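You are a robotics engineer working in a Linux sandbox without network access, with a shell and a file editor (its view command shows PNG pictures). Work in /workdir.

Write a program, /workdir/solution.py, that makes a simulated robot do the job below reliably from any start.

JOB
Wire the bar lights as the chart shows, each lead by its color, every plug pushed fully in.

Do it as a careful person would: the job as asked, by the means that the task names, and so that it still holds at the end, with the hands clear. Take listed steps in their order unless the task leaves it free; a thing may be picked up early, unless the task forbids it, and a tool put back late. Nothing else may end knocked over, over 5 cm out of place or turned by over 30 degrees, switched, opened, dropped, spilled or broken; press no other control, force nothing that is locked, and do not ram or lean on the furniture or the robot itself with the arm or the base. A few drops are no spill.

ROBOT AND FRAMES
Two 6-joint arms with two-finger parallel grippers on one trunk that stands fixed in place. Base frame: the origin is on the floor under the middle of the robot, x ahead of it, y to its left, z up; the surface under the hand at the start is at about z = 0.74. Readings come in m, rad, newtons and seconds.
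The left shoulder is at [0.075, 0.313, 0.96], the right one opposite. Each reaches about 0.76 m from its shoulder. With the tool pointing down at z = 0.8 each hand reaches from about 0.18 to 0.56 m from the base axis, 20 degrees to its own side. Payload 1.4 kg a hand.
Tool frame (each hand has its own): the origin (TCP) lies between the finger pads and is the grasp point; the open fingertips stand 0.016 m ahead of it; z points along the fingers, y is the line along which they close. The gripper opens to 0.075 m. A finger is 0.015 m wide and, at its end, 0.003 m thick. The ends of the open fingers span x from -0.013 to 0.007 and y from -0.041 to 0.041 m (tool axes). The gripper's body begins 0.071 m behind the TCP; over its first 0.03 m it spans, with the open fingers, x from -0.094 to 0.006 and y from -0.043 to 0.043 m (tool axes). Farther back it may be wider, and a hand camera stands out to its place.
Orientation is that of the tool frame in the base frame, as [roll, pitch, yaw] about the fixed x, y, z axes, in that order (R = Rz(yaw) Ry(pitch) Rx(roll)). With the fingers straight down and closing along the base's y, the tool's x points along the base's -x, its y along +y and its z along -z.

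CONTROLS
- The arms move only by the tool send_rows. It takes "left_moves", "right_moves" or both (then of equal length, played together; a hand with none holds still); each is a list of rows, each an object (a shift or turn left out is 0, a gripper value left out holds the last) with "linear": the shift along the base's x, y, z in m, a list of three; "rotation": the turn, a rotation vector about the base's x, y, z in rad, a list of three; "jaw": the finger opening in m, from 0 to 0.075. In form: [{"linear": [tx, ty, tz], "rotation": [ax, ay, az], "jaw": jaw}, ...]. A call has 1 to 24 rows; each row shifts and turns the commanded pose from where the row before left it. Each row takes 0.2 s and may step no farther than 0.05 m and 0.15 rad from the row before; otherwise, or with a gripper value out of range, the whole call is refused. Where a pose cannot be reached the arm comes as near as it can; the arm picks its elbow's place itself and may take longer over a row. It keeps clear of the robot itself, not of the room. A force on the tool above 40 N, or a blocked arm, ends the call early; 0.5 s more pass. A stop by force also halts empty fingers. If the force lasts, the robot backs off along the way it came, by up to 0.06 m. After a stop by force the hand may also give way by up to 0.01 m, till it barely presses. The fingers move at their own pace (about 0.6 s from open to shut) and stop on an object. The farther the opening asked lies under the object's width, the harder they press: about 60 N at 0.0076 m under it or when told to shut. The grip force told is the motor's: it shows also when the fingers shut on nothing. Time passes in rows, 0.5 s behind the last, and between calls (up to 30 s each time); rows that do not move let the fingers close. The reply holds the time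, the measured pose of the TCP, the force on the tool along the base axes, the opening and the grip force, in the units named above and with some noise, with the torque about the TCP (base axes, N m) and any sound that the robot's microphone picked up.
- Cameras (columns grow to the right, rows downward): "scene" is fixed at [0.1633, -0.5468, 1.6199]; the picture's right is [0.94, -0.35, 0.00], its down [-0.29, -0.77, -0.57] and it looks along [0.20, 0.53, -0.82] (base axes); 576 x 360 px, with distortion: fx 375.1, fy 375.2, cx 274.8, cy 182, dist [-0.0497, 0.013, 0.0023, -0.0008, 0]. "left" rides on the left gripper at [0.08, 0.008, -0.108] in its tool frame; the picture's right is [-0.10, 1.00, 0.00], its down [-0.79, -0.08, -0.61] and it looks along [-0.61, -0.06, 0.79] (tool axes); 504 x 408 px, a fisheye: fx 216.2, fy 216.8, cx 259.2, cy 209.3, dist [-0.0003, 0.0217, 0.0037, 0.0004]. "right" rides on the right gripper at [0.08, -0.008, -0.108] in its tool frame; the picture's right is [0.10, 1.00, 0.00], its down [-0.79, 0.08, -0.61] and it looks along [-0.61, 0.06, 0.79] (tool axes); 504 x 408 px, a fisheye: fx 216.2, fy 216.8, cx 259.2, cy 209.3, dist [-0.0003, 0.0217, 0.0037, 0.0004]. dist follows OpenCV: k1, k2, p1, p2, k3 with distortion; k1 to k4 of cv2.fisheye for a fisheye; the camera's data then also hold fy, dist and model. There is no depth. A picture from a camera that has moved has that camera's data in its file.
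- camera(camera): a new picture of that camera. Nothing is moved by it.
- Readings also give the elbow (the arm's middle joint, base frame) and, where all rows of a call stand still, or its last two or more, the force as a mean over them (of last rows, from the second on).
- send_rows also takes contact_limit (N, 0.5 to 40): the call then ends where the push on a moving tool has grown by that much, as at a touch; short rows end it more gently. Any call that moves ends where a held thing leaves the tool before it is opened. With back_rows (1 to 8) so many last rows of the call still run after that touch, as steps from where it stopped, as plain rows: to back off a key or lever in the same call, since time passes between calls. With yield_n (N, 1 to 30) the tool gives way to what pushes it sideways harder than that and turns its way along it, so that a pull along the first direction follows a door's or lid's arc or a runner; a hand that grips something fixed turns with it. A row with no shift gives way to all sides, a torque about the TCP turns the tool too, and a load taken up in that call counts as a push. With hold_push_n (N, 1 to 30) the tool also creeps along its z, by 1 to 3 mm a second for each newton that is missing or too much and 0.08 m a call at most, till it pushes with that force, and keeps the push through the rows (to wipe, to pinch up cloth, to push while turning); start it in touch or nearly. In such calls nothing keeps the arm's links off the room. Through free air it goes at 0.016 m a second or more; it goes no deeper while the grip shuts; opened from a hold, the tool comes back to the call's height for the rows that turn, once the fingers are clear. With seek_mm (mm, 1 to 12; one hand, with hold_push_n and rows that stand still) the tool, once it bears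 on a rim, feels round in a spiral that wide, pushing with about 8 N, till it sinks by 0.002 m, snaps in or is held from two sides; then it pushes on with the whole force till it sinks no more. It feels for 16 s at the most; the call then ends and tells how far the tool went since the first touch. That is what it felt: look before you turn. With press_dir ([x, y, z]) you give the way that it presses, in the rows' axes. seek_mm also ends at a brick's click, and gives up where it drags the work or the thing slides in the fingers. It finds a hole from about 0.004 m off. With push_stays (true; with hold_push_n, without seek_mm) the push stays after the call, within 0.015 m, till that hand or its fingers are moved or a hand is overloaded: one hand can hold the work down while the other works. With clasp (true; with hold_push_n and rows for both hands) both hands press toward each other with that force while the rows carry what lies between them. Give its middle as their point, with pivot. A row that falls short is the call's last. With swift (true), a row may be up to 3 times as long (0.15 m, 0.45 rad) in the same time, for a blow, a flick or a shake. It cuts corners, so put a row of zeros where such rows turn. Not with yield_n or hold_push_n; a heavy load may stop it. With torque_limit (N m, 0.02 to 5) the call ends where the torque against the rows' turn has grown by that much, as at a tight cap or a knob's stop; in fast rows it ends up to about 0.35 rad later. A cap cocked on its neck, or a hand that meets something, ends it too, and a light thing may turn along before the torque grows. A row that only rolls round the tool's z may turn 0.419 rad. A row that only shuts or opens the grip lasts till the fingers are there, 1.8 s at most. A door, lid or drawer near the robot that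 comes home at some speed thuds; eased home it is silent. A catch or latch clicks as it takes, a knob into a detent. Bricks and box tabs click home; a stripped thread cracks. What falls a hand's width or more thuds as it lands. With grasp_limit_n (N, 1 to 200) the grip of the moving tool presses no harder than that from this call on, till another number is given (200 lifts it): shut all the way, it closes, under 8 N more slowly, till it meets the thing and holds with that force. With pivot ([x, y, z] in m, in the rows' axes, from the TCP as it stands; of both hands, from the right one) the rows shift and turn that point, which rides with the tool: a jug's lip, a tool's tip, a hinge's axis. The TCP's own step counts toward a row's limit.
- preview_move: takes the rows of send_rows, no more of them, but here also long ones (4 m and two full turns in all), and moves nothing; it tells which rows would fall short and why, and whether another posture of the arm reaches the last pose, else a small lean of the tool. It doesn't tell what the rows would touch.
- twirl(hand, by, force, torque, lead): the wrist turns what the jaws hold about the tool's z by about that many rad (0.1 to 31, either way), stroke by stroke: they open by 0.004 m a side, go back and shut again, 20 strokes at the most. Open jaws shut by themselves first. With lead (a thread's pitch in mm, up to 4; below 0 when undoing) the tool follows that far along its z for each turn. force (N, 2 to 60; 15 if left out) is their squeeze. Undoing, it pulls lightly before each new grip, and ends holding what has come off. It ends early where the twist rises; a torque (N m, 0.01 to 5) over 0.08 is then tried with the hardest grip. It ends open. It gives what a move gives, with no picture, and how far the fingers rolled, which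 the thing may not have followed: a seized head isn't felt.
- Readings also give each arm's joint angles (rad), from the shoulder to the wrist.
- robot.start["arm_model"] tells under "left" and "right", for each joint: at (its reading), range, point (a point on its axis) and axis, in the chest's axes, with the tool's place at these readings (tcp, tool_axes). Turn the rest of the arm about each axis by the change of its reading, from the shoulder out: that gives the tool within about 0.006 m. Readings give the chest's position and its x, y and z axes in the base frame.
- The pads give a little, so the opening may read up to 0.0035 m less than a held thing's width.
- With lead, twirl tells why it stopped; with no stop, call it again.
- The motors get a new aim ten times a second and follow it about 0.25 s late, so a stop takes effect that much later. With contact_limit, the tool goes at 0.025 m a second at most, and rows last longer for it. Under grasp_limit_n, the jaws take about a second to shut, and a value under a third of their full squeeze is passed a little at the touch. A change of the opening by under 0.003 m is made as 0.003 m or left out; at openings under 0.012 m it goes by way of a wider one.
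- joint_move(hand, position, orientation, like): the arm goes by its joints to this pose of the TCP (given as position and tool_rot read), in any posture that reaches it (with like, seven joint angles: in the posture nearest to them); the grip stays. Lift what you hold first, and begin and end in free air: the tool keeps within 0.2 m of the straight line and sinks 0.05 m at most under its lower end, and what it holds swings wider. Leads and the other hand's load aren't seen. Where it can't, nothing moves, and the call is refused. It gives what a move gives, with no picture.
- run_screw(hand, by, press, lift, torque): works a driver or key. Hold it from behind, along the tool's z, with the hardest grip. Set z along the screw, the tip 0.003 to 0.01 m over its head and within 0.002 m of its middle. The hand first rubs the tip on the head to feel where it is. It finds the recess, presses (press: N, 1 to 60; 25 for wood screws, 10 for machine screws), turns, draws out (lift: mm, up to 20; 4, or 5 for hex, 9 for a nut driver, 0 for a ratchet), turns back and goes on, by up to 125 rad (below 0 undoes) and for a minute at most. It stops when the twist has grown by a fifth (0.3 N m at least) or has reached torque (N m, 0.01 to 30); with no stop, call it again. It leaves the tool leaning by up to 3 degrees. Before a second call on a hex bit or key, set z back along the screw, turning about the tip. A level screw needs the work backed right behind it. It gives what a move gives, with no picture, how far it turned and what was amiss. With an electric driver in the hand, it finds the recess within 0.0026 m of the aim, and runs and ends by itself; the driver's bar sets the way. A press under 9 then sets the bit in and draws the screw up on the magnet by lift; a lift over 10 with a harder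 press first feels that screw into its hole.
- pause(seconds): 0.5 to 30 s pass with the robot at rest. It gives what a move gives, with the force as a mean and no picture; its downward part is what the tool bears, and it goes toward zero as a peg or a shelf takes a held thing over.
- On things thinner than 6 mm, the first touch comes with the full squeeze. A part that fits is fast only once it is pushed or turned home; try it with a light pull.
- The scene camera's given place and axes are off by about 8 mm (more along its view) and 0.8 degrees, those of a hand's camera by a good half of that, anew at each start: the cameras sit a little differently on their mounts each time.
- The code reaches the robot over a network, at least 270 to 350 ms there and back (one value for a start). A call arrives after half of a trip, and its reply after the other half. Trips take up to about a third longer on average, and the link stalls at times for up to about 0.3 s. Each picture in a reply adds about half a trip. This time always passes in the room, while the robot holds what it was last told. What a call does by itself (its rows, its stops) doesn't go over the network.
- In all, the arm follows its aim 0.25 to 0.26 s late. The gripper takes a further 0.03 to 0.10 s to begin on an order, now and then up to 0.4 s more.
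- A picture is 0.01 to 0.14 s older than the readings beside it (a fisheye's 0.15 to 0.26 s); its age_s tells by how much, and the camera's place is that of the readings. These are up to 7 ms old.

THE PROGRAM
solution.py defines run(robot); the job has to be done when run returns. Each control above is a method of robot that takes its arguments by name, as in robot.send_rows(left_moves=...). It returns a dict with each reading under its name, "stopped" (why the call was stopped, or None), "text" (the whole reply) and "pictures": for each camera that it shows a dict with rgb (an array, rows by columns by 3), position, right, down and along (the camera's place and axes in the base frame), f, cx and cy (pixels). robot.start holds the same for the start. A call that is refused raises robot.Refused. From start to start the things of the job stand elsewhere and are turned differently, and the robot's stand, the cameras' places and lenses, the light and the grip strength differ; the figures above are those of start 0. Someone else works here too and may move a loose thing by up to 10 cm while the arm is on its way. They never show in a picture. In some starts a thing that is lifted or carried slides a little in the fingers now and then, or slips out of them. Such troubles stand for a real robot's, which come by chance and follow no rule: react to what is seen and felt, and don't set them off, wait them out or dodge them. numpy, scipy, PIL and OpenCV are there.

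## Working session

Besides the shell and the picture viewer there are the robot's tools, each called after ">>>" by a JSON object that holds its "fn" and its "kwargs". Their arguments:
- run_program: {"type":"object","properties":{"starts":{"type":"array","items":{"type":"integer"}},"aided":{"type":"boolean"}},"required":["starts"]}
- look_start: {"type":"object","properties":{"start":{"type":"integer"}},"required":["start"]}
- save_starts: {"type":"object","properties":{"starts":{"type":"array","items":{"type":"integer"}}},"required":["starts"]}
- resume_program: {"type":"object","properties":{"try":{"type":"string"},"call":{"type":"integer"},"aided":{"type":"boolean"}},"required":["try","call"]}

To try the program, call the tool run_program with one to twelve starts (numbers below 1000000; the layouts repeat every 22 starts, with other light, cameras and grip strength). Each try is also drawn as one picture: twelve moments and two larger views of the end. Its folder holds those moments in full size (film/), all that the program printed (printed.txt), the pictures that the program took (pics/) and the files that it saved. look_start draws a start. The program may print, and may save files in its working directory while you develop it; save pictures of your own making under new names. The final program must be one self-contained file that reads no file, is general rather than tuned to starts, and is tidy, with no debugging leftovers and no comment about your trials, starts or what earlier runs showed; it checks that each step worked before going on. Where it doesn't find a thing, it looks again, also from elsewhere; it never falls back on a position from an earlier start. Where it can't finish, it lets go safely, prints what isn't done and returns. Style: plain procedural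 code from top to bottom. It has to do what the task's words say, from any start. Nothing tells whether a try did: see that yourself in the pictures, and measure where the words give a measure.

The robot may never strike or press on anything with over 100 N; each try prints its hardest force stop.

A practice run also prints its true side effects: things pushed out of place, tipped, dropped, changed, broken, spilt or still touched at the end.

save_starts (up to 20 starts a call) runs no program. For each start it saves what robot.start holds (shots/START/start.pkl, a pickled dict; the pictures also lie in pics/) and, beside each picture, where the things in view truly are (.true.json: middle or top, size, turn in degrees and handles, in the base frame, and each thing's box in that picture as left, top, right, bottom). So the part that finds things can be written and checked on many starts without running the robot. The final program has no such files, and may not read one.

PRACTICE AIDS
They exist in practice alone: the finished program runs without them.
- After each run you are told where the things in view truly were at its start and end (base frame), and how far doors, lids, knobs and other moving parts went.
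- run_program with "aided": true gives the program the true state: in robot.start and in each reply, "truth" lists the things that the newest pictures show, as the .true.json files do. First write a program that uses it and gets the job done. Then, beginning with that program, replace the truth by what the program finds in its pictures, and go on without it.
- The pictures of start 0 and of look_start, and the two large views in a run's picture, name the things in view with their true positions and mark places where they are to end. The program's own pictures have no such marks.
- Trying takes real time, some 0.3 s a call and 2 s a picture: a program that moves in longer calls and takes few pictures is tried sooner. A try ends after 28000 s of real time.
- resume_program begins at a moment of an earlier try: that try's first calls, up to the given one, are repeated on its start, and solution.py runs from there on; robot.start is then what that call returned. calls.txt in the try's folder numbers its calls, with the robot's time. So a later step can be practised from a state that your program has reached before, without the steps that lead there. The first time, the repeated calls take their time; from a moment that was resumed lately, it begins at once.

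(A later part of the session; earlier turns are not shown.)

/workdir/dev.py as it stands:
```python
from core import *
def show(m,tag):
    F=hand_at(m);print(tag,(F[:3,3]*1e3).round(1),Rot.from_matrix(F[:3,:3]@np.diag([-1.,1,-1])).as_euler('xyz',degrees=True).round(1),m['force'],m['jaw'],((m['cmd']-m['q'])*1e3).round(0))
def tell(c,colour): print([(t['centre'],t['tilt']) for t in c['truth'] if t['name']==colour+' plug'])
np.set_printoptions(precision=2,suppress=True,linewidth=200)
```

```bash
cd /workdir/s; cat p4*.py p5*.py p6*.py
```

```text
# ---------------------------------------------------------------- finding plugs

COLOURS = ['black', 'yellow', 'green', 'red', 'blue']
# A plug's frame lies in the middle of its body, with x along the pin.
BODY = np.array([(x * a, y * b, z * c) for x, y, z in product((-1, 1), repeat=3)
                 for a, b, c in ((12.5, 5, 5), (11.5, 6, 5), (11.5, 5, 6))]) * MM
RING = np.array([(0, np.cos(t), np.sin(t)) for t in np.arange(8) * np.pi / 4])
BOOT = np.r_[RING * .004 - .0125 * X, RING * .003 - .023 * X]
STUB = np.r_[RING * .002 - .023 * X, RING * .002 - .031 * X]
PIN_TIP = .0225 * X
# The table is mapped in cells of a millimetre, at the height of a lying plug's axis.
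CORNER = np.array([-.2, -.44])
GRID = np.dstack([*(np.mgrid[:440, :840] * MM + CORNER[:, None, None]), np.full((440, 840), .006)])
CLUTTER = {colour: np.zeros((440, 840), bool) for colour in COLOURS}    # where each lead was last seen
LOOSE = {colour: [] for colour in COLOURS}                              # its loose plugs: pose, doubt (mm)


def cells(points):
    return np.clip(np.int32(np.rint((points[..., :2] - CORNER) / MM)), 0, [439, 839])


def cast(eye, points):
    """Where these points appear on the table's map from a camera at eye."""
    return (eye + (points - eye) * (eye[2] - .006) / np.maximum(eye[2] - points[:, 2:], .01))[:, :2]


def tints(rgb):
    """How surely each pixel has each lead's colour, for colours given relative to the table's."""
    r, g, b = np.moveaxis(rgb, -1, 0)
    hues = np.clip([(np.minimum(r, 1.25 * g) - b) / (r + .15) / .5 - .25, (g - np.maximum(r, b)) / (g + .15) / .4,
                    (r - np.maximum(1.3 * g, b)) / (r + .15) / .55, (b - np.maximum(r, g)) / (b + .15) / .45], 0, 1)
    dark = np.clip((.58 - rgb.max(-1)) / .26, 0, 1) * np.clip(1.4 - 2 * hues.max(0), 0, 1)
    return np.concatenate([dark[None], hues])


def table_view(picture):
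    """Lays the picture on the table's map: its tints, and each cell's blur (mm; inf where it is hidden)."""
    eye = picture['eye'][:3, 3]
    uv = project(picture, picture['eye'], GRID)
    distance = np.linalg.norm(GRID - eye, axis=-1)
    blur = np.float32(distance / picture['f'] * np.sqrt(distance / (eye[2] - .006)) / MM)
    hidden = np.uint8((sample(picture['free'], uv) < .9) | (GRID[..., 1] > .383))
    solids = [np.array(list(product(*zip(low, high)))) for low, high in list(OBSTACLES[:13]) + seated_plugs()]
    solids.append(np.array([(CHART_FOOT + z * CHART_LEAN, y, z) for y in (-.21, .21) for z in (0, .9 * eye[2])]))
    for corners in solids:
        outline = (cast(eye, corners) - CORNER)[:, ::-1] / MM
        cv2.fillConvexPoly(hidden, cv2.convexHull(np.int32(outline)), 1)
    blur[cv2.dilate(hidden, np.ones((3, 3))) > 0] = np.inf
    rgb = sample(np.float32(picture['rgb']), uv, cv2.INTER_CUBIC)
    table = rgb[(blur < 3) & (GRID[..., 0] > -.17)][::7]
    picture['white'] = np.median(table, 0) if len(table) > 300 else np.percentile(picture['rgb'], 85, (0, 1))
    picture.update(tints=dict(zip(COLOURS, tints(rgb / np.float32(picture['white'] + 1)))), blur=blur)


def outside(corners, points):
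    """How far the points lie outside the corners' convex outline; negative inside."""
    hull = corners[cv2.convexHull(np.float32(corners), returnPoints=False)[:, 0]]
    normals = (np.roll(hull, -1, 0) - hull)[:, ::-1] * [1, -1]
    normals /= np.linalg.norm(normals, axis=1)[:, None] + 1e-12
    return (points @ normals.T - (hull * normals).sum(1)).max(1)


def lying(x, y, yaw, rise=0, tilt=0):
    return frame([x, y, .006 + rise], turn(yaw * Z) @ turn(-tilt * Y))


def patch(picture, colour, spot, half):
    """The camera's place, and the cells in view about this spot with their tint."""
    i, j = cells(spot)
    window = np.s_[max(0, i - half):i + half + 1, max(0, j - half):j + half + 1]
    shown = np.isfinite(picture['blur'][window])
    return picture['eye'][:3, 3], GRID[window][shown][:, :2], picture['tints'][colour][window][shown]


def beyond(x, eye, points):
    """How far (mm) cells lie outside a plug's outline. x: the outline's growth, then the arguments of lying."""
    plug = lying(*x[1:])
    return np.min([outside(cast(eye, place(plug, part)), points) for part in (BODY, BOOT, STUB)], 0) / MM - x[0]


def tint_misfit(x, patches, soft):
    parts = [.5 - .5 * np.tanh(beyond(x, eye, points) / soft) - tint for eye, points, tint in patches]
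    return np.concatenate(parts + [np.multiply(x, [2, 0, 0, 0, 60, 8][:len(x)])])


def fit_outline(x, patches, band, soft):
    """The plug near x that explains the tints best, the misfit, and how many cells it rests on."""
    near = [abs(beyond(x, eye, points)) < band for eye, points, _ in patches]
    patches = [(eye, points[k], tint[k]) for (eye, points, tint), k in zip(patches, near)]
    fit = least_squares(tint_misfit, x, args=(patches, soft), x_scale=[1, MM, MM, .08, MM, .08][:len(x)],
                        loss='soft_l1', f_scale=.3, max_nfev=8)
    return fit.x, np.sqrt(np.mean(fit.fun ** 2)) + .1 * max(0, abs(fit.x[0]) - 1), min(k.sum() for k in near)


def fit_lying(picture, colour, spot):
    patches = [patch(picture, colour, spot, 36)]
    x = min(([0, *spot, yaw] for yaw in np.arange(16) * np.pi / 8), key=lambda x: (tint_misfit(x, patches, 2) ** 2).sum())
    x = min((fit_outline(np.add(x, [0, 0, 0, flip]), patches, 7, 2)[0] for flip in (0, np.pi)),
            key=lambda x: (tint_misfit(x, patches, 1.5) ** 2).sum())
    x, misfit, count = fit_outline(x, patches, 3, 1)
    return lying(*x[1:]), misfit, min(1, count / 600)


def fit_raised(pictures, colour, plug):
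    """A plug that the first picture shows from above, fitted to all the pictures with its height left free."""
    eye, spot = pictures[0]['eye'][:3, 3], plug[:3, 3]
    patches = [patch(picture, colour, spot[:2], 60) for picture in pictures]
    guesses = [[0, *(spot + (eye - spot) * rise / (eye[2] - .006))[:2], yaw_of(plug), rise, 0] for rise in np.arange(-.004, .033, .004)]
    x = min(guesses, key=lambda x: (tint_misfit(x, patches, 2) ** 2).sum())
    x, misfit, count = fit_outline(fit_outline(x, patches, 6, 2)[0], patches, 3, 1)
    say('raised', np.array(x) * [1, 1e3, 1e3, 57, 1e3, 57], round(misfit, 2), count)  #DEV
    tilt = np.interp(x[5], [-1, -.2, -.1, .17, .27, 1], [-1, -.2, 0, 0, .27, 1])      # a slight tilt is only noise
    return lying(*x[1:5], tilt) if misfit < .42 and count > 150 else None


def note_plugs(picture):
    """Brings the map and the list of loose plugs up to date from a picture."""
    table_view(picture)
    blur = picture['blur']
    for colour, tint in picture['tints'].items():
        CLUTTER[colour][blur < 2] = tint[blur < 2] > (.8 if colour == 'black' else .45)
        if list(SEATED.values()).count(colour) == 2:
            CLUTTER[colour][GRID[..., 0] > -.01] = False
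            continue
        thick = cv2.morphologyEx(np.uint8((tint > .5) & (blur < 2.1)), cv2.MORPH_OPEN, cv2.getStructuringElement(cv2.MORPH_ELLIPSE, (8, 8)))
        _, _, sizes, middles = cv2.connectedComponentsWithStats(thick)
        found = []
        for size, middle in zip(sizes[1:], middles[1:]):
            if 120 < size[4] < 1200 and max(size[2:4]) < 70:
                spot = middle[::-1] * MM + CORNER
                pose, misfit, share = fit_lying(picture, colour, spot)
                picture.setdefault('fits', []).append((colour, pose, misfit, share, blur[tuple(cells(spot))], size[4]))  #DEV
                if misfit < .45 and share > .3:
                    found.append((pose, min(2, blur[tuple(cells(spot))]) / min(1, share + .15) ** 2 + 2 * (misfit > .3)))
        for pose, old_doubt in LOOSE[colour]:
            same = [k for k, (new, _) in enumerate(found) if np.linalg.norm(new[:3, 3] - pose[:3, 3]) < .02]
            if same and found[same[0]][1] > max(1.3, old_doubt):
                found[same[0]] = pose, old_doubt
            elif not same and blur[tuple(cells(place(pose, BODY)).T)].max() > 1.6:
                found.append((pose, old_doubt))
        LOOSE[colour] = found


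def other_leads(colour):
    return np.any([taken for other, taken in CLUTTER.items() if other != colour], 0)


def buried(colour):
    """How many cells of other leads lie in the gaps of this one, as they do where they cross over it."""
    bridged = cv2.morphologyEx(np.uint8(CLUTTER[colour]), cv2.MORPH_CLOSE, np.ones((7, 31)))
    return ((bridged > CLUTTER[colour]) & other_leads(colour)).sum()


AREA = np.array(list(product([-.18, -.155, -.13, -.105, -.08, -.055, -.03, -.008, .066, .085, .11, .135, .16, .18],
                             np.arange(-.39, .37, .025), [.006])))


def find_plugs(robot, colour, count):
    """Looks about, first where they are suspected, till count loose plugs of this colour are seen well."""
    unseen = np.ones(len(AREA))
    for enough in [1.8] * 4 + [5] * 10:
        if sum(doubt < enough for _, doubt in LOOSE[colour]) >= count or unseen.max() < .6:
            break
        interest = 1. + 3 * cv2.dilate(np.uint8(CLUTTER[colour]), np.ones((41, 41)))[tuple(cells(AREA).T)]
        for pose, doubt in LOOSE[colour]:
            interest += 60 * (doubt >= 1.8) * (np.linalg.norm(AREA - pose[:3, 3], axis=1) < .04)
        arm, q = best_view(AREA, interest * unseen ** 3 + 1e-6)
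        travel(robot, arm, q, 0)
        picture = look(robot, arm)
        note_plugs(picture)
        unseen = np.minimum(unseen, 1 - sharpness(picture, picture['free'], picture['eye'], AREA))
    return [pose for pose, doubt in sorted(LOOSE[colour], key=lambda seen: seen[1]) if doubt < 5][:count]


# ---------------------------------------------------------------- taking plugs up and laying them down

FINGERTIP = np.array([.0005, 0, .016])
OPENING = .022
# Grips on a lying plug: from the pin's side (1) or the cord's (0), pitch, roll about the plug.
GRIPS = list(product([0], (30, 24, 38, 12, 0), range(-35, 36, 5))) + list(product([1], (0, 12, 24), range(-35, 36, 5)))
PLAIN_GRIP = (0, 30, 0)


def fit_to_insert(grip):
    return grip[0] == 0 and grip[1] > 20 and abs(grip[2]) <= 15


def grip_on(plug, grip, above=0):
    """The tool's pose for this grip: the fingertips level with the plug's underside, or that much above it."""
    back, pitch, roll = grip
    axes = turn(np.radians(roll) * X)
    hand = frame([.002 if back else -.004, .003 * axes[2, 1], 0], axes) @ hand_pose([0, 0, 0], 180 * back, pitch) @ frame(-FINGERTIP)
    tips = np.concatenate([finger_points(OPENING, side)[0] for side in (-1, 1)])
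    return plug @ shifted(hand, (above - .006 - place(hand, tips)[:, 2].min()) * axes[:, 2] / axes[2, 2])


def held_by(grip):
    """Where a plug taken with this grip lies in the tool's frame."""
    return np.linalg.inv(grip_on(lying(0, 0, 0), (*grip[:2], 0))) @ lying(0, 0, 0)


def before_socket(socket, held, distance):
    """The tool's pose at which the held plug's pin points at the socket from this distance."""
    return frame([-distance, SOCKETS[socket], HOLE_HEIGHT] - PIN_TIP) @ np.linalg.inv(held)


def can_insert(arm, socket, grip):
    poses = [before_socket(socket, held_by(grip), distance) for distance in (.04, -.025)]
    return fit_to_insert(grip) and reaches(arm, poses, .12)


def room_for(plug, grip):
    return clearance(place(grip_on(plug, grip), gripper_points(OPENING)))


def crowded(plug, colour):
    """Whether another lead lies where the fingertips have to go."""
    spots = place(plug, np.array(list(product(np.arange(-11, 8), (-14, -12, -10, -8, 8, 10, 12, 14), [0]))) * MM)
    return other_leads(colour)[tuple(cells(spots).T)].sum() > 4


def best_grip(plug, colour, socket, worst=12.):
    """The cheapest way to take a plug that is to go to the socket, as cost, arm and grip; None where there is none."""
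    options, tight = [], crowded(plug, colour)
    for arm in ARMS.values():
        serves = {pitch: can_insert(arm, socket, (0, pitch, 0)) for pitch in (0, 12, 24, 30, 38)}
        for grip in GRIPS:
            cost = abs(grip[2]) / 24 + (grip[2] / 18) ** 2 + abs(grip[1] - 30 * (1 - grip[0])) / 50
            cost += 2 * (not (fit_to_insert(grip) and serves[grip[1]]))
            options.append((cost + 2 * tight + (arm['side'] > 0) * (plug[0, 3] > .03), arm, grip))
    best = None
    for cost, arm, grip in sorted(options, key=lambda option: option[0]):
        if cost >= worst:
            break
        room = room_for(plug, grip)
        cost += max(0, .005 - room) / .002
        if cost < worst and room > 0 and reaches(arm, [grip_on(plug, grip), grip_on(plug, grip, .045)]):
            best, worst = (cost, arm, grip), cost
    return best


def holding(arm):
    return .007 < arm['jaw'] < .0135


def overhead_view(arm, plug, yaw):
    """Joint readings from which the hand's camera looks down on the plug, with the hand turned about by yaw."""
    options, free, mount = [], unhidden(arm, OPENING, 8), mount_of(arm)
    for _ in range(900):
        aside, height = RNG.normal(0, .04, 2), RNG.uniform(.15, .24)
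        angles = RNG.uniform([-115, -5, -15], [115, 35, 15])
        hand = hand_pose([0, 0, 0], *angles)
        hand[:3, 3] = plug[:3, 3] + [*aside, height] - (hand @ mount)[:3, 3]
        if sharpness(arm['lens'], free, hand @ mount, place(plug, 2.4 * BODY * [1, 1, 0])).min() > .5:
            options.append((np.linalg.norm(aside) * 10 + height * 5 + abs((angles[0] - yaw + 180) % 360 - 180) / 150, hand))
    for _, hand in sorted(options, key=lambda option: option[0]):
        if headroom(hand, OPENING) > .025 and reaches(arm, [hand]):
            return joints_for(arm, hand)


def look_again(robot, arm, colour, plug):
    """A picture from where the hand is, and the plug as it shows there; None where it is no longer there."""
    picture = look(robot, arm)
    LOOSE[colour] = [(pose, max(doubt, 3) if pose is plug else doubt) for pose, doubt in LOOSE[colour]]
    note_plugs(picture)
    near = [pose for pose, _ in LOOSE[colour] if np.linalg.norm(gap(pose, plug) * [1, 1, 1, 0, 0, .05]) < .03]
    return picture, near[0] if near else None


def can_take(arm, plug, grip):
    return plug is not None and room_for(plug, grip) > -.002 and reaches(arm, [grip_on(plug, grip, up) for up in (0, .045)], .02)


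def forget(colour, plug):
    LOOSE[colour] = [(pose, doubt) for pose, doubt in LOOSE[colour] if np.linalg.norm(pose[:2, 3] - plug[:2, 3]) > .02]


def sink(robot, arm, hand, beyond):
    """Lowers the tool to this pose, aiming so far beyond it, and farther where friction keeps it from getting there."""
    for _ in range(3):
        glide(robot, arm, [shifted(hand, beyond * hand[:3, 2])], .3)
        short = hand_at(arm)[2, 3] - hand[2, 3]
        say('sink', round(short * 1e3, 1), arm['force'])  #DEV
        if short < .0015 or arm['force'][2] > 3:
            break
        beyond += .7 * short + .001


def take(robot, arm, colour, plug, grip):
    """Looks at the plug from two sides, grips it and lifts it. False where it has moved or the grip fails."""
    pictures = []
    if travel(robot, arm, overhead_view(arm, plug, np.degrees(yaw_of(plug)) + 180 * grip[0]), OPENING):
< truncated lines 293-337 >
...angle(np.exp(1j * yaw) / complex(*away)))
            options.append((np.linalg.norm(plug[:2, 3] - wish[:2]) / .1 + bend + abs(yaw) / 2
                            + max(0, .028 - free[tuple(cells(along[:3]).T)].min()) / .003, plug))
    usable = []
    for _, plug in sorted(options, key=lambda option: option[0]):
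        if len(usable) < 60 and reaches(arm, [grip_on(plug, grip), grip_on(plug, grip, .05)]) and room_for(plug, grip) > .005:
            usable.append(plug)
            if all(best_grip(plug @ frame([0, 0, 0], heading(off)), colour, socket, .6) for off in (-15, 15)):
                return plug
    return min(usable, key=lambda plug: abs(yaw_of(plug)), default=lying(-.1, arm['side'] * .15, np.pi * grip[0]))


def lay_down(robot, arm, colour, grip, plug):
    """Lowers the held plug to the table at this pose and leaves it there."""
    say('rest', plug[:2, 3] * 1e3, np.degrees(yaw_of(plug)).round())  #DEV
    travel(robot, arm, joints_for(arm, grip_on(plug, grip, .05), margin=0), pace=.6)
    glide(robot, arm, [grip_on(plug, grip, .001)], .4)
    set_jaw(robot, arm, OPENING)
    glide(robot, arm, [grip_on(plug, grip, .05)], .4)
    LOOSE[colour].append((plug, 6.))


def carry_over(robot, arm, grip, colour, other):
    """Hoists a whole lead by the held plug and sets its other end down before the bar. Gives that end's place."""
    hand, path = hand_at(arm), [arm['q']]
    way = np.r_[(other - hand[:3, 3])[:2], 0]
    for angle in np.radians([15, 30, 45, 60, 75]):
        spot = hand[:3, 3] + way * .7 * (1 - np.cos(angle)) + .49 * np.sin(angle) * Z
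        path.append(nearest(arm, frame(np.minimum(spot, [.13, 1, 1]), hand[:3, :3]), path[-1], .01))
    axes = grip_on(lying(0, 0, np.radians(100 if grip[0] else 50)), grip)[:3, :3]
    seed = np.array([arm['side'] * .6, .7, 1.4, .5, 1.57, 0])
    for y in np.arange(-.35, 0, .03):
        landing, down = np.array([-.095, y, 0]), [seed]
        for height, ahead in ((.47, 0), (.4, 0), (.33, 0), (.27, .04), (.2, .11)):
            for _ in range(2):
                droop = .045 * (hand_at(arm, down[-1]) @ held_by(grip))[:3, 0] * [1, 1, 0]
                spot = landing + droop + [0, ahead, height]
                q = nearest(arm, frame(spot, axes), down[-1], .01)
                down[-1] = q
            down.append(q)
            if np.linalg.norm(hand_at(arm, q)[:3, 3] - spot) > .02:
                break
        else:
            break
    say('over', hand_at(arm, path[-1])[:3, 3] * 1e3, landing * 1e3, (hand_at(arm, down[0]) @ held_by(grip))[:3, 0])  #DEV
    LOOSE[colour] = [(lying(*landing[:2], -np.pi / 2), 9.)]
    CLUTTER[colour][:] = False
    for stretch, pace in ((path[1:], .6), (down[:1], .5), (down[1:-1], .4)):
        if holding(arm):
            drive(robot, arm, stretch, pace)
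    return landing


def rake(robot, colour, plug):
    """Drags a plug that the fingers cannot get around toward open table, by pressing on its top."""
    way = np.array([.115 if plug[0, 3] > .03 else -.09, np.clip(plug[1, 3], -.33, .3), plug[2, 3]]) - plug[:3, 3]
    way /= np.linalg.norm(way) + 1e-9
    options = []
    for yaw, pitch, roll, off in RNG.uniform([-100, 0, -35, -.002], [100, 35, 35, .006], (2500, 4)):
        hand = hand_pose(plug[:3, 3] + off * way + .008 * Z, yaw, pitch, roll) @ frame(-FINGERTIP)
        room = min(.006, clearance(place(hand, gripper_points(0))))
        cost = off / .003 - room / .002 + abs(yaw) / 90 + abs(pitch - 16) / 40 + abs(roll) / 20
        options += [(cost - arm['side'] * plug[1, 3], arm, hand) for arm in ARMS.values() if room > 0]
    for _, arm, hand in sorted(options, key=lambda option: option[0]):
        if reaches(arm, [hand, shifted(hand, .05 * Z)]):
            say('rake', arm['name'], hand[:3, 2])  #DEV
            travel(robot, arm, joints_for(arm, shifted(hand, .05 * Z)), 0)
            glide(robot, arm, [shifted(hand, .008 * Z)])
            settle(robot, arm, shifted(hand, .008 * Z), .0015, 3)
            sink(robot, arm, shifted(hand, -.004 * Z), .003)
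            path = [arm['q']]
            for stroke in (0, .012, .024, .036):
                path.append(nearest(arm, shifted(hand, stroke * way - .011 * Z), path[-1], .01))
            drive(robot, arm, path[1:], .15)
            say('raked', gap(hand_at(arm), hand)[:3] * 1e3, arm['force'])  #DEV
            drive(robot, arm, [nearest(arm, shifted(hand_at(arm), .05 * Z), arm['q'], .01)], .4)
            forget(colour, plug)
            LOOSE[colour].append((shifted(plug, .015 * way), 6.))
            return True
    return False


# ---------------------------------------------------------------- plugging in

TOUCH = 5                      # N
GIVE = .0017                   # how much farther the readings go than the pin does, under that touch
SEAT = -.0135                  # where the middle of a plug lies when it is home
TOP_EDGES = np.array([[-.0125, 0, .0064], [.0122, 0, .006]])
# Mixtures of red, green and blue that fall off where a plug of each colour ends.
HUES = dict(black=(-.3, -.3, -.3), yellow=(.6, .4, -1), green=(-.7, 1, -.3), red=(1, -.6, -.4), blue=(-.6, -.4, 1))
# The firm pushes, as forces row by row. Each eases off again before its call ends.
PUSHES = [np.interp(range(25), rows, forces) for rows, forces in (
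    ((0, 10, 16, 23), (TOUCH, 20, 21, TOUCH)), ((0, 6, 10, 12, 14, 20), (TOUCH, 19, 20, 28, 20, TOUCH)))]
AIMS = [(0, 0), (0, 0), (0, 0), (0, 2), (0, -2), (2, 0), (-2, 0)]      # mm to the left and up, try by try


def top_edges(arm, picture, colour):
    """The picture rows at which the held plug's top face, which has a pale sheen, begins and ends."""
    rows = np.arange(-25, 50, .25)
    near, far = project(picture, mount_of(arm), place(held_by(PLAIN_GRIP), TOP_EDGES))
    strip = near + rows[:, None, None] * (far - near) / (far - near)[1] + np.outer(np.arange(-4, 5), [1, 0])
    rgb = np.median(sample(np.float32(picture['rgb']) / 255, strip, cv2.INTER_CUBIC), 1).clip(0)
    grey, pale, hue = [gaussian_filter1d(v, 2.2) for v in (rgb.mean(1), rgb.min(1), rgb @ HUES[colour])]
    options = []
    for i, j in product(argrelmax(np.gradient(grey))[0], argrelmax(-np.gradient(hue))[0]):
        if 8 < i < 200 and 10 < j - i < 96 and j < len(rows) - 10:
            sheen = np.log((pale[i + 5] + .05) / (pale[i - 7] + .05))
            fall = hue[j - 6] - hue[j + 8]
            if hue[i + 4:j - 4].min() > hue[j + 8] + .2 * fall:
                options.append((max(sheen, 0) * fall, i, j))
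    score, i, j = max(options, default=(0, 0, 0))
    say('edges', near[1] + rows[[i, j]], round(score, 3))  #DEV
    return near[1] + rows[[i, j]] if score > .03 else None


def held_pose(arm, grip, edges, felt):
    """The plug's pose in the tool's frame, from those rows and, if known, the pin's tip as a touch has felt it."""
    nominal, mount = held_by(grip), mount_of(arm)

    def pose(x):
        return nominal @ frame([x[0] * .002, 0, x[1] * .0015], heading(0, x[2] * 3))

    def misfit(x):
        seen = [] if edges is None else (project(arm['lens'], mount, place(pose(x), TOP_EDGES))[:, 1] - edges) / .25
        return np.r_[x, seen, [] if felt is None else (place(pose(x), PIN_TIP) - felt) @ nominal[:3, 0] / .0004]

    return pose(least_squares(misfit, np.zeros(3)).x)


def pin_from(arm, held, socket):
    """Where the pin's tip is, measured from the socket's mouth."""
    return place(hand_at(arm) @ held, PIN_TIP) - [0, SOCKETS[socket], HOLE_HEIGHT]


def push(robot, arm, held, forces):
    """Presses the pin ahead with these forces, one a row. The soft joints are led by the torque each has to bear."""
    hand = hand_at(arm)
    lever = place(hand @ held, PIN_TIP) - hand[:3, 3]
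    lead = forward(arm, arm['q'])[1].T @ np.r_[X, np.cross(lever, X)] / STIFFNESS
    path = [arm['command'] + (force - forces[0]) * lead for force in forces]
    send(robot, arm, rows_through(arm, path))
    arm['command'] = arm['q'] if arm['cut short'] else path[-1]


def nose_in(robot, arm, held, socket, aside):
    """Feeds the pin toward the socket in short steps, mending its aim at each, till something holds it back."""
    stuck = 0
    for distance in (.011, .006, .002, -.002, -.005, -.008):
        glide(robot, arm, [shifted(before_socket(socket, held, distance), aside)], .2)
        tip = pin_from(arm, held, socket)
        say('  nose', distance * 1e3, (tip - aside) * 1e3)  #DEV
        stuck += tip[0] < min(-distance - .002, .005) and distance < .003
        if stuck > (np.linalg.norm((tip - aside)[1:]) > .0018) or not holding(arm):
            break


def drive_home(robot, arm, held, socket):
    """Pushes the pin in from a touch and eases off. Tells how much deeper it got, and whether the plug is home."""
    push(robot, arm, held, np.linspace(0, TOUCH, 7))
    first, gain, home = pin_from(arm, held, socket), 0, False
    say('touch', first * 1e3, arm['force'])  #DEV
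    arm['snapped'] = False
    for forces in PUSHES:
        if home or arm['cut short'] or not holding(arm):
            break
        push(robot, arm, held, forces)
        gain = pin_from(arm, held, socket)[0] - first[0]
        home = arm['snapped'] or (gain > .0055 and holding(arm))
        say('push', pin_from(arm, held, socket) * 1e3, round(gain * 1e3, 1), home, arm['force'], gap(hand_at(arm), before_socket(socket, held, 0))[3:] * 57)  #DEV
        if gain < .0013:
            break
    if not arm['cut short']:
        push(robot, arm, held, np.linspace(TOUCH, 0, 5))
    return first[0], gain, home


def leave_socket(robot, arm):
    set_jaw(robot, arm, OPENING)
    glide(robot, arm, [shifted(hand_at(arm), [-.015, 0, .05])], .4)


def draw_out(robot, arm, held, socket, anchor):
    """Lifts the cord clear of the table and away from the bar, so that its loop comes to lie off the sockets."""
    plug = frame([-.2, SOCKETS[anchor] + .1 * np.sign(SOCKETS[socket] - SOCKETS[anchor]), .21])
    seed = joints_for(arm, before_socket(socket, held, .04), margin=0)
    travel(robot, arm, nearest(arm, plug @ np.linalg.inv(held), seed, .03), pace=.6)


def show_plug(robot, arm, held, colour, socket):
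    """Looks at the held plug against the chart's white paper. Gives the rows of its top face."""
    plug = frame([-.055, np.clip(SOCKETS[socket], -.17, .17), .125])
    travel(robot, arm, joints_for(arm, plug @ np.linalg.inv(held), margin=0), pace=.6)
    return top_edges(arm, look(robot, arm), colour) if holding(arm) else None


def plug_in(robot, arm, colour, socket, grip):
    """Puts the held plug into the socket and lets go of it. False where it has to be taken anew."""
    held, felt, edges = held_by(grip), None, None
    for anchor in [s for s in SEATED if SEATED[s] == colour and abs(SOCKETS[s] - SOCKETS[socket]) < .15]:
        draw_out(robot, arm, held, socket, anchor)
    for attempt, (y, z) in enumerate(AIMS):
        before, edges = edges, show_plug(robot, arm, held_by(grip), colour, socket)
        if before is None or edges is None or abs(edges - before).max() > 1.5:
            felt = None
        held = held_pose(arm, grip, edges, felt)
        slip = gap(np.linalg.inv(held_by(grip)) @ held, np.eye(4))
        say('held', slip[[0, 2, 4]] * [1e3, 1e3, 57])  #DEV
        if not holding(arm) or (edges is None and attempt) or (abs(slip[[0, 2, 4]]) > [.006, .005, .25]).any():
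            return False
        glide(robot, arm, [shifted(before_socket(socket, held, .025), .04 * Z), before_socket(socket, held, .02)])
        picture = look(robot, arm)
        LOG.append(('held', colour, socket, held))  #DEV
        learn_from(arm, picture, picture['eye'])
        drift = (hand_at(arm) @ held - picture['eye'] @ np.linalg.inv(mount_of(arm)) @ held)[:3, 3]
        nose_in(robot, arm, held, socket, drift * [0, 1, 1] + np.array([0, y, z]) * MM)
        depth, gain, home = drive_home(robot, arm, held, socket)
        if home:
            leave_socket(robot, arm)
            SEATED[socket] = colour
            return True
        felt = place(held, PIN_TIP - (depth - GIVE) * X) if gain < .0013 else felt
        glide(robot, arm, [shifted(hand_at(arm), shift) for shift in ([-.02, 0, 0], [-.03, 0, .04])], .3)
    return False


# ---------------------------------------------------------------- checking

def stands_out(picture, colour, socket):
    """How far the plug stands out of the socket; inf where it is not there."""
    eye, points, tint = patch(picture, colour, np.array([-.02, SOCKETS[socket]]), 26)
    options = []
    for out, aside in product(np.arange(-3, 11, .5) * MM, np.arange(-3, 4) * MM):
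        edge = beyond([0, SEAT - out, SOCKETS[socket] + aside, 0, HOLE_HEIGHT - .006], eye, points)
        inside = .5 - .5 * np.tanh(edge)
        options.append((inside @ (.5 - tint), out, tint[edge < -1].sum() / max(100, (edge < -1).sum())))
    _, out, filled = min(options)
    say('out', socket, round(out * 1e3, 1), round(filled, 2))  #DEV
    return out if filled > .7 else np.inf


def survey(robot, sockets):
    """Looks down on these plugs, and tells how far each stands out. Only those that are home stay in SEATED."""
    y = np.mean([SOCKETS[socket] for socket in sockets])
    arm = min(ARMS.values(), key=lambda arm: abs(arm['points'][0, 1] + arm['errors'][13] - y))
    travel(robot, arm, nearest(arm, hand_pose([.04, y, .12], 0, 30), np.array([0, .7, 1.4, .5, 1.57, 0])), OPENING)
    picture = look(robot, arm)
    learn_from(arm, picture, picture['eye'])
    colours = {socket: SEATED.pop(socket) for socket in sockets}
    table_view(picture)
    outs = {socket: stands_out(picture, colour, socket) for socket, colour in colours.items()}
    SEATED.update({socket: colours[socket] for socket in sockets if outs[socket] < .0025})
    return arm, outs


def press_again(robot, arm, colour, socket, out):
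    """Grips a plug that hangs part way in its socket and pushes it home."""
    plug = frame([SEAT - out, SOCKETS[socket], HOLE_HEIGHT])
    if travel(robot, arm, joints_for(arm, grip_on(plug, PLAIN_GRIP, .04)), OPENING):
        settle(robot, arm, grip_on(plug, PLAIN_GRIP, .018), .0015)
        settle(robot, arm, grip_on(plug, PLAIN_GRIP), .0015, 2)
        set_jaw(robot, arm, 0)
        drive_home(robot, arm, held_by(PLAIN_GRIP), socket)
        leave_socket(robot, arm)
    SEATED[socket] = colour


def check_plugs(robot, chart):
    """Looks at every plug that was put in, and presses those again that are not fully home."""
    names = list(SOCKETS)
    for group in (names[:3], names[3:7], names[7:]):
        for last in (False, False, True):
            sockets = [socket for socket in group if socket in SEATED]
            arm, outs = survey(robot, sockets) if sockets else (None, {})
            loose = [socket for socket in sockets if socket not in SEATED and outs[socket] < .01]
            if last or not loose:
                break
            for socket in loose:
                press_again(robot, arm, chart[socket], socket, outs[socket])
```

```bash
cd /workdir/s; cat p7*.py p8*.py p9*.py dev.py
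```

```text
# ---------------------------------------------------------------- the job

def read_chart(robot):
    """The colour that belongs in each socket, by the plugs that the chart draws; None where it cannot be made out."""
    for name, y, z in (('right', -.02, .23), ('left', .02, .23), ('left', .08, .2), ('right', -.08, .2)):
        arm, options = ARMS[name], []
        travel(robot, arm, joints_for(arm, hand_pose([.02, y, z], 0, 60)), 0)
        picture = look(robot, arm)
        for aside, up in product(np.arange(-8, 9, 2) * MM, np.arange(-6, 7, 3) * MM):
            spots = [[(CHART_FOOT + CHART_LEAN * row, CHART_SCALE * middle + aside + across, row)
                      for row in CHART_ROW + up + np.array([-.005, 0, .005]) for across in (-.002, 0, .002, .012)]
                     for middle in SOCKETS.values()]
            rgb = sample(np.float32(picture['rgb']), project(picture, picture['eye'], np.array(spots)))
            paper = np.median(rgb[:, 3::4], (0, 1)) + 1
            likes = np.repeat(tints(np.delete(rgb, np.s_[3::4], 1) / paper).mean(2), 2, 0).T
            choice = linear_sum_assignment(-likes)[1]
            options.append((likes[range(10), choice].min(), [COLOURS[k // 2] for k in choice]))
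        surety, colours = max(options)
        say('chart', round(surety, 2), colours)  #DEV
        if surety > .5:
            return dict(zip(SOCKETS, colours))


def wire(robot, colour, ends):
    """Brings a lead's plugs into its two sockets, the left plug into the left one."""
    for attempt in range(14):
        sockets = [s for s in ends if s not in SEATED]
        if not sockets:
            return True
        plugs = sorted(find_plugs(robot, colour, len(sockets)), key=lambda plug: -plug[1, 3])
        if not plugs:
            return False
        hoist = len(sockets) == 2 and (len(plugs) < 2 or max(plug[0, 3] for plug in plugs) > .03)
        options = []
        for plug, socket in zip(plugs, sockets[:1] * 2 if hoist else sockets):
            way = best_grip(plug, colour, socket) or (20, None, None)
            options.append((way[0] if hoist else abs(plug[1, 3] - SOCKETS[socket]), way[1], way[2], plug, socket))
        say('==', colour, [(o[3][:2, 3] * 1e3, np.degrees(yaw_of(o[3])).round(), round(o[0], 2), o[1] and o[1]['name'], o[2]) for o in options])  #DEV
        _, arm, grip, plug, socket = min(options, key=lambda option: option[0])
        if arm is None:
            if not rake(robot, colour, plug):
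                return False
            continue
        others = [np.array([-.03, SOCKETS[s], 0]) for s in ends if s in SEATED] + [p[:3, 3] for p in plugs if p is not plug]
        other, wish = (others + [place(plug, -.3 * X)])[0], plug[:3, 3]
        if not take(robot, arm, colour, plug, grip):
            continue
        level = (*grip[:2], 0)
        if hoist:
            other = carry_over(robot, arm, level, colour, other)
            wish = other + .35 * Y
        if holding(arm) and can_insert(arm, socket, grip) and plug_in(robot, arm, colour, socket, level):
            note_plugs(look(robot, arm))
        elif holding(arm):
            lay_down(robot, arm, colour, level, resting_place(arm, level, colour, socket, other, wish))
        for pose, doubt in LOOSE[colour][:]:
            forget(colour, pose)
            LOOSE[colour].append((pose, max(doubt, 3)))
    return all(s in SEATED for s in ends)


def wire_all(robot, chart):
    """Wires the leads that lie before the bar first, and of crossing leads the upper one."""
    ends = {colour: [socket for socket in chart if chart[socket] == colour] for colour in COLOURS}
    waiting = [colour for colour in COLOURS if any(socket not in SEATED for socket in ends[colour])]
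    while waiting:
        front = [colour for colour in waiting
                 if any(plug[0, 3] < 0 for plug in find_plugs(robot, colour, sum(s not in SEATED for s in ends[colour])))]
        say('buried', [(c, buried(c)) for c in waiting], front)  #DEV
        colour = min(front or waiting, key=lambda colour: max(8, buried(colour)))
        waiting.remove(colour)
        if not wire(robot, colour, ends[colour]):
            say('FAILED', colour)


def job(robot):
    for name in ('left', 'right'):
        ARMS[name] = new_arm(robot.start, name)
    chart = all(study_bar(robot, arm) for arm in ARMS.values()) and read_chart(robot)
    for _ in range(3):
        if chart and len(SEATED) < len(SOCKETS):
            wire_all(robot, chart)
            check_plugs(robot, chart)
    for arm in ARMS.values():
        park(robot, arm)


import pickle, time, traceback
np.set_printoptions(precision=1, suppress=True, linewidth=200)
LOG = []
TEXT = []
def say(*a): TEXT.append(' '.join(map(str, a)))
def state(arm): return {k: np.copy(arm[k]) for k in ('q', 'slack', 'errors', 'jaw', 'command')}
def log_move(arm, reply):
    extra = [l for l in reply['text'].split('\n') if not l.startswith(('left_', 'right_', 'chest', 'time', 'left joints', 'right joints', 'stops so far', 'stopped in'))]
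    if extra or reply['stopped']: say('  !', reply['time'], reply['stopped'], extra)
    LOG.append(('move', arm['name'], {k: v for k, v in reply.items() if k not in ('text', 'truth')}, state(arm)))
def log_picture(arm, picture, reply):
    say('  pic', sum(e[0] == 'pic' for e in LOG), 'call', sum(e[0] in ('pic', 'move') for e in LOG) + 1, arm['name'])
    LOG.append(('pic', arm['name'], dict(picture), state(arm), reply.get('truth'), dict(SEATED)))
def dump(robot):
    pickle.dump((LOG, ARMS, robot.start), open('log.pkl', 'wb')); open('say.txt', 'w').write('\n'.join(TEXT))
def show(arm, tag):
    F = hand_at(arm); say(tag, F[:3, 3] * 1e3, Rotation.from_matrix(F[:3, :3] @ np.diag([-1., 1, -1])).as_euler('xyz', degrees=True), arm['force'], arm['jaw'])
def run(robot):
    try: job(robot)
    except Exception: print(traceback.format_exc()[-900:])
    print('seated', len(SEATED), 'takes', sum(t.startswith('shut') for t in TEXT), 'pushes', sum(t.startswith('touch') for t in TEXT))
    dump(robot)
def restore(d, n):
    """State as at picture number n of try d."""
    L, A, S = pickle.load(open('/workdir/runs/%s/log.pkl' % d, 'rb'))
    ARMS.update(A)
    k = [i for i, e in enumerate(L) if e[0] == 'pic'][n]
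    for e in L[:k + 1]:
        if e[0] in ('pic', 'move'): ARMS[e[1]].update(e[3], jaw=float(e[3]['jaw']), parked=e[1] != L[k][1])
    for a in ARMS.values(): a['parked'] = a['name'] != L[k][1]
    SEATED.update(L[k][5])
    return ARMS[L[k][1]]cat: 'p7*.py': No such file or directory
cat: 'p8*.py': No such file or directory
```

```bash
cd /workdir/s; sed -n 50,100p p2_arm.py; echo ......; sed -n 115,168p p5_grip.py; cat ed.py; cat ../sh2.sh
```

```text
        step = np.linalg.solve(J.T @ J + 1e-5 * np.eye(6), J.T @ error)
        before, q = q, np.clip(q + step * min(1, .5 / abs(step).max()), *(arm['range'] + [[-.15], [.15]]))
        if abs(q - before).max() < 1e-4:
            break
    return q, np.linalg.norm(error)


def sag(T, J):
    """How far the hand's weight bends each joint."""
    lever = -.12 * T[:3, 2]
    return -SAG * (J[2] + J[3] * lever[1] - J[4] * lever[0])


def hand_at(arm, q=None, slack=None, errors=None):
    """Where the tool truly is, in the bar's frame."""
    q, slack, errors = [arm[k] if v is None else v for k, v in (('q', q), ('slack', slack), ('errors', errors))]
    T, J = forward(arm, q + errors[:6] - PLAY * slack)
    return shifted(nudge(T, J @ sag(T, J)), errors[12:15] - BAR_GUESS)


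def mount_of(arm):
    return nudge(arm['mount'], arm['errors'][6:12])


def joints_for(arm, goal, seed=None, margin=.04):
    """The joint readings at which the tool truly is at goal; None where it is out of reach."""
    goal, offsets = shifted(goal, BAR_GUESS - arm['errors'][12:15]), arm['errors'][:6]
    if seed is None:
        away = goal[:3, 3] - .15 * goal[:3, 2] - arm['points'][0]
        seed = np.array([-np.arctan2(away[1], away[0]), .7, 1.4, .5, 1.57, 0])
    q, error = inverse(arm, goal, seed + offsets)
    q = q - offsets - sag(*forward(arm, q))
    if error < 3e-4 and min((q - arm['range'][0]).min(), (arm['range'][1] - q).min()) > margin:
        return q


def reaches(arm, poses, margin=.06):
    q = None
    for pose in poses:
        q = joints_for(arm, pose, q, margin)
        if q is None or q[2] < ELBOW:
            return False
    return True


def calibrate(arm):
    def misfit(x):
        errors = x * ERROR_SIZES
        mount = nudge(arm['mount'], errors[6:12])
        views = [W @ gap(eye, hand_at(arm, q, slack, errors) @ mount) for q, slack, eye, W in arm['views']]
        tips = [(project(arm['lens'], mount, point) - uv) / [.4, 1] for point, uv in arm['tips']]
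......
def take(robot, arm, colour, plug, grip):
    """Looks at the plug from two sides, grips it and lifts it. False where it has moved or the grip fails."""
    pictures = []
    if travel(robot, arm, overhead_view(arm, plug, np.degrees(yaw_of(plug)) + 180 * grip[0]), OPENING):
        picture, plug = look_again(robot, arm, colour, plug)
        pictures.append(picture)
    if not can_take(arm, plug, grip) or not travel(robot, arm, joints_for(arm, grip_on(plug, grip, .045), margin=0), OPENING):
        return False
    if pictures:
        pictures.append(look(robot, arm))
        table_view(pictures[1])
        raised = fit_raised(pictures, colour, plug)
    else:
        raised = look_again(robot, arm, colour, plug)[1]
    if raised is not None and not can_take(arm, raised, grip):
        raised = lying(*raised[:2, 3], yaw_of(raised), raised[2, 3] - .006)
        if not can_take(arm, raised, grip):
            return False
    forget(colour, plug)
    if raised is None:
        return False
    above = .003 * crowded(raised, colour)
    glide(robot, arm, [grip_on(raised, grip, .018)])
    settle(robot, arm, grip_on(raised, grip, .018), .002, 3)
    sink(robot, arm, grip_on(raised, grip, above), .003 - above)
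    if abs(grip[2]) > 15:
        set_jaw(robot, arm, .016)
        sink(robot, arm, grip_on(raised, grip, above - .002), .005)
    say('down', raised[:3, :3].T @ gap(hand_at(arm), grip_on(raised, grip))[:3] * 1e3, above, arm['force'])  #DEV
    set_jaw(robot, arm, 0)
    say('shut', raised[:3, :3].T @ gap(hand_at(arm), grip_on(raised, grip))[:3] * 1e3, arm['jaw'])  #DEV
    if not holding(arm):
        set_jaw(robot, arm, OPENING)
    glide(robot, arm, [grip_on(raised, grip, .045)], .4)
    if not holding(arm):
        LOOSE[colour].append((plug, 6.))
    return holding(arm)


def resting_place(arm, grip, colour, socket, other, wish):
    """A clear spot near wish where this hand can lay its plug down and from which the plug can be put in."""
    free = cv2.distanceTransform(np.uint8(~other_leads(colour)), cv2.DIST_L2, 3) * MM
    options = []
    for x, y, yaw in RNG.uniform([-.14, wish[1] - .15, -2.3], [-.045, wish[1] + .15, 2.3], (2000, 3)):
        plug = lying(x, y, yaw)
        along = place(plug, np.outer([.015, 0, -.015, -.05, -.11], X))
        away = plug[:2, 3] - other[:2]
        if along[3, 0] > -.175 and along[4, 0] < -.035 and -.38 < y < .33 and np.linalg.norm(away) < .35:
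            bend = abs(np.angle(np.exp(1j * yaw) / complex(*away)))
            options.append((np.linalg.norm(plug[:2, 3] - wish[:2]) / .1 + bend + abs(yaw) / 2
                            + max(0, .028 - free[tuple(cells(along[:3]).T)].min()) / .003, plug))
    usable = []
    for _, plug in sorted(options, key=lambda option: option[0]):
        if len(usable) < 60 and reaches(arm, [grip_on(plug, grip), grip_on(plug, grip, .05)]) and room_for(plug, grip) > .005:
import re
def sub(f,a,b,n=1):
    s=open(f).read(); assert s.count(a)>=1,(f,a); open(f,'w').write(s.replace(a,b) if n==0 else s.replace(a,b,n))
def cut(f,name,new):
    s=open(f).read(); i=s.index('def %s('%name); j=re.search(r'\n\n\n|\Z',s[i:]).start()+i
    open(f,'w').write(s[:i]+new.strip('\n')+s[j:])
#!/bin/bash
# compact log
awk '/^chart/{p=1} p' runs/$1/say.txt | grep -v '^view\|nose\|^sink\|^out\|^edges' | sed "s/np.float64//g; s/np.int64//g; s/array//g; s/[][(),']//g; s/  */ /g; s/^ pic \([0-9]*\) call \([0-9]*\).*/#\1/; s/^ ! [0-9.]* None heard: /!/" | awk '
/^down/{printf " dn %s %s %s a%s", $2,$3,$4,$5; next}
/^shut/{printf " jaw %s",$5; next}
/^raised/{printf " r %s,%s y%s h%s t%s m%s",$3,$4,$5,$6,$7,$8; next}
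/^touch/{printf " touch %s %s %s",$2,$3,$4; next}
/^push/{printf " push %s%s",$5,($6=="True"?"+":""); next}
/^==|^buried/{printf "\n%s",$0; next}
{printf " %s",$0}'; echo
```

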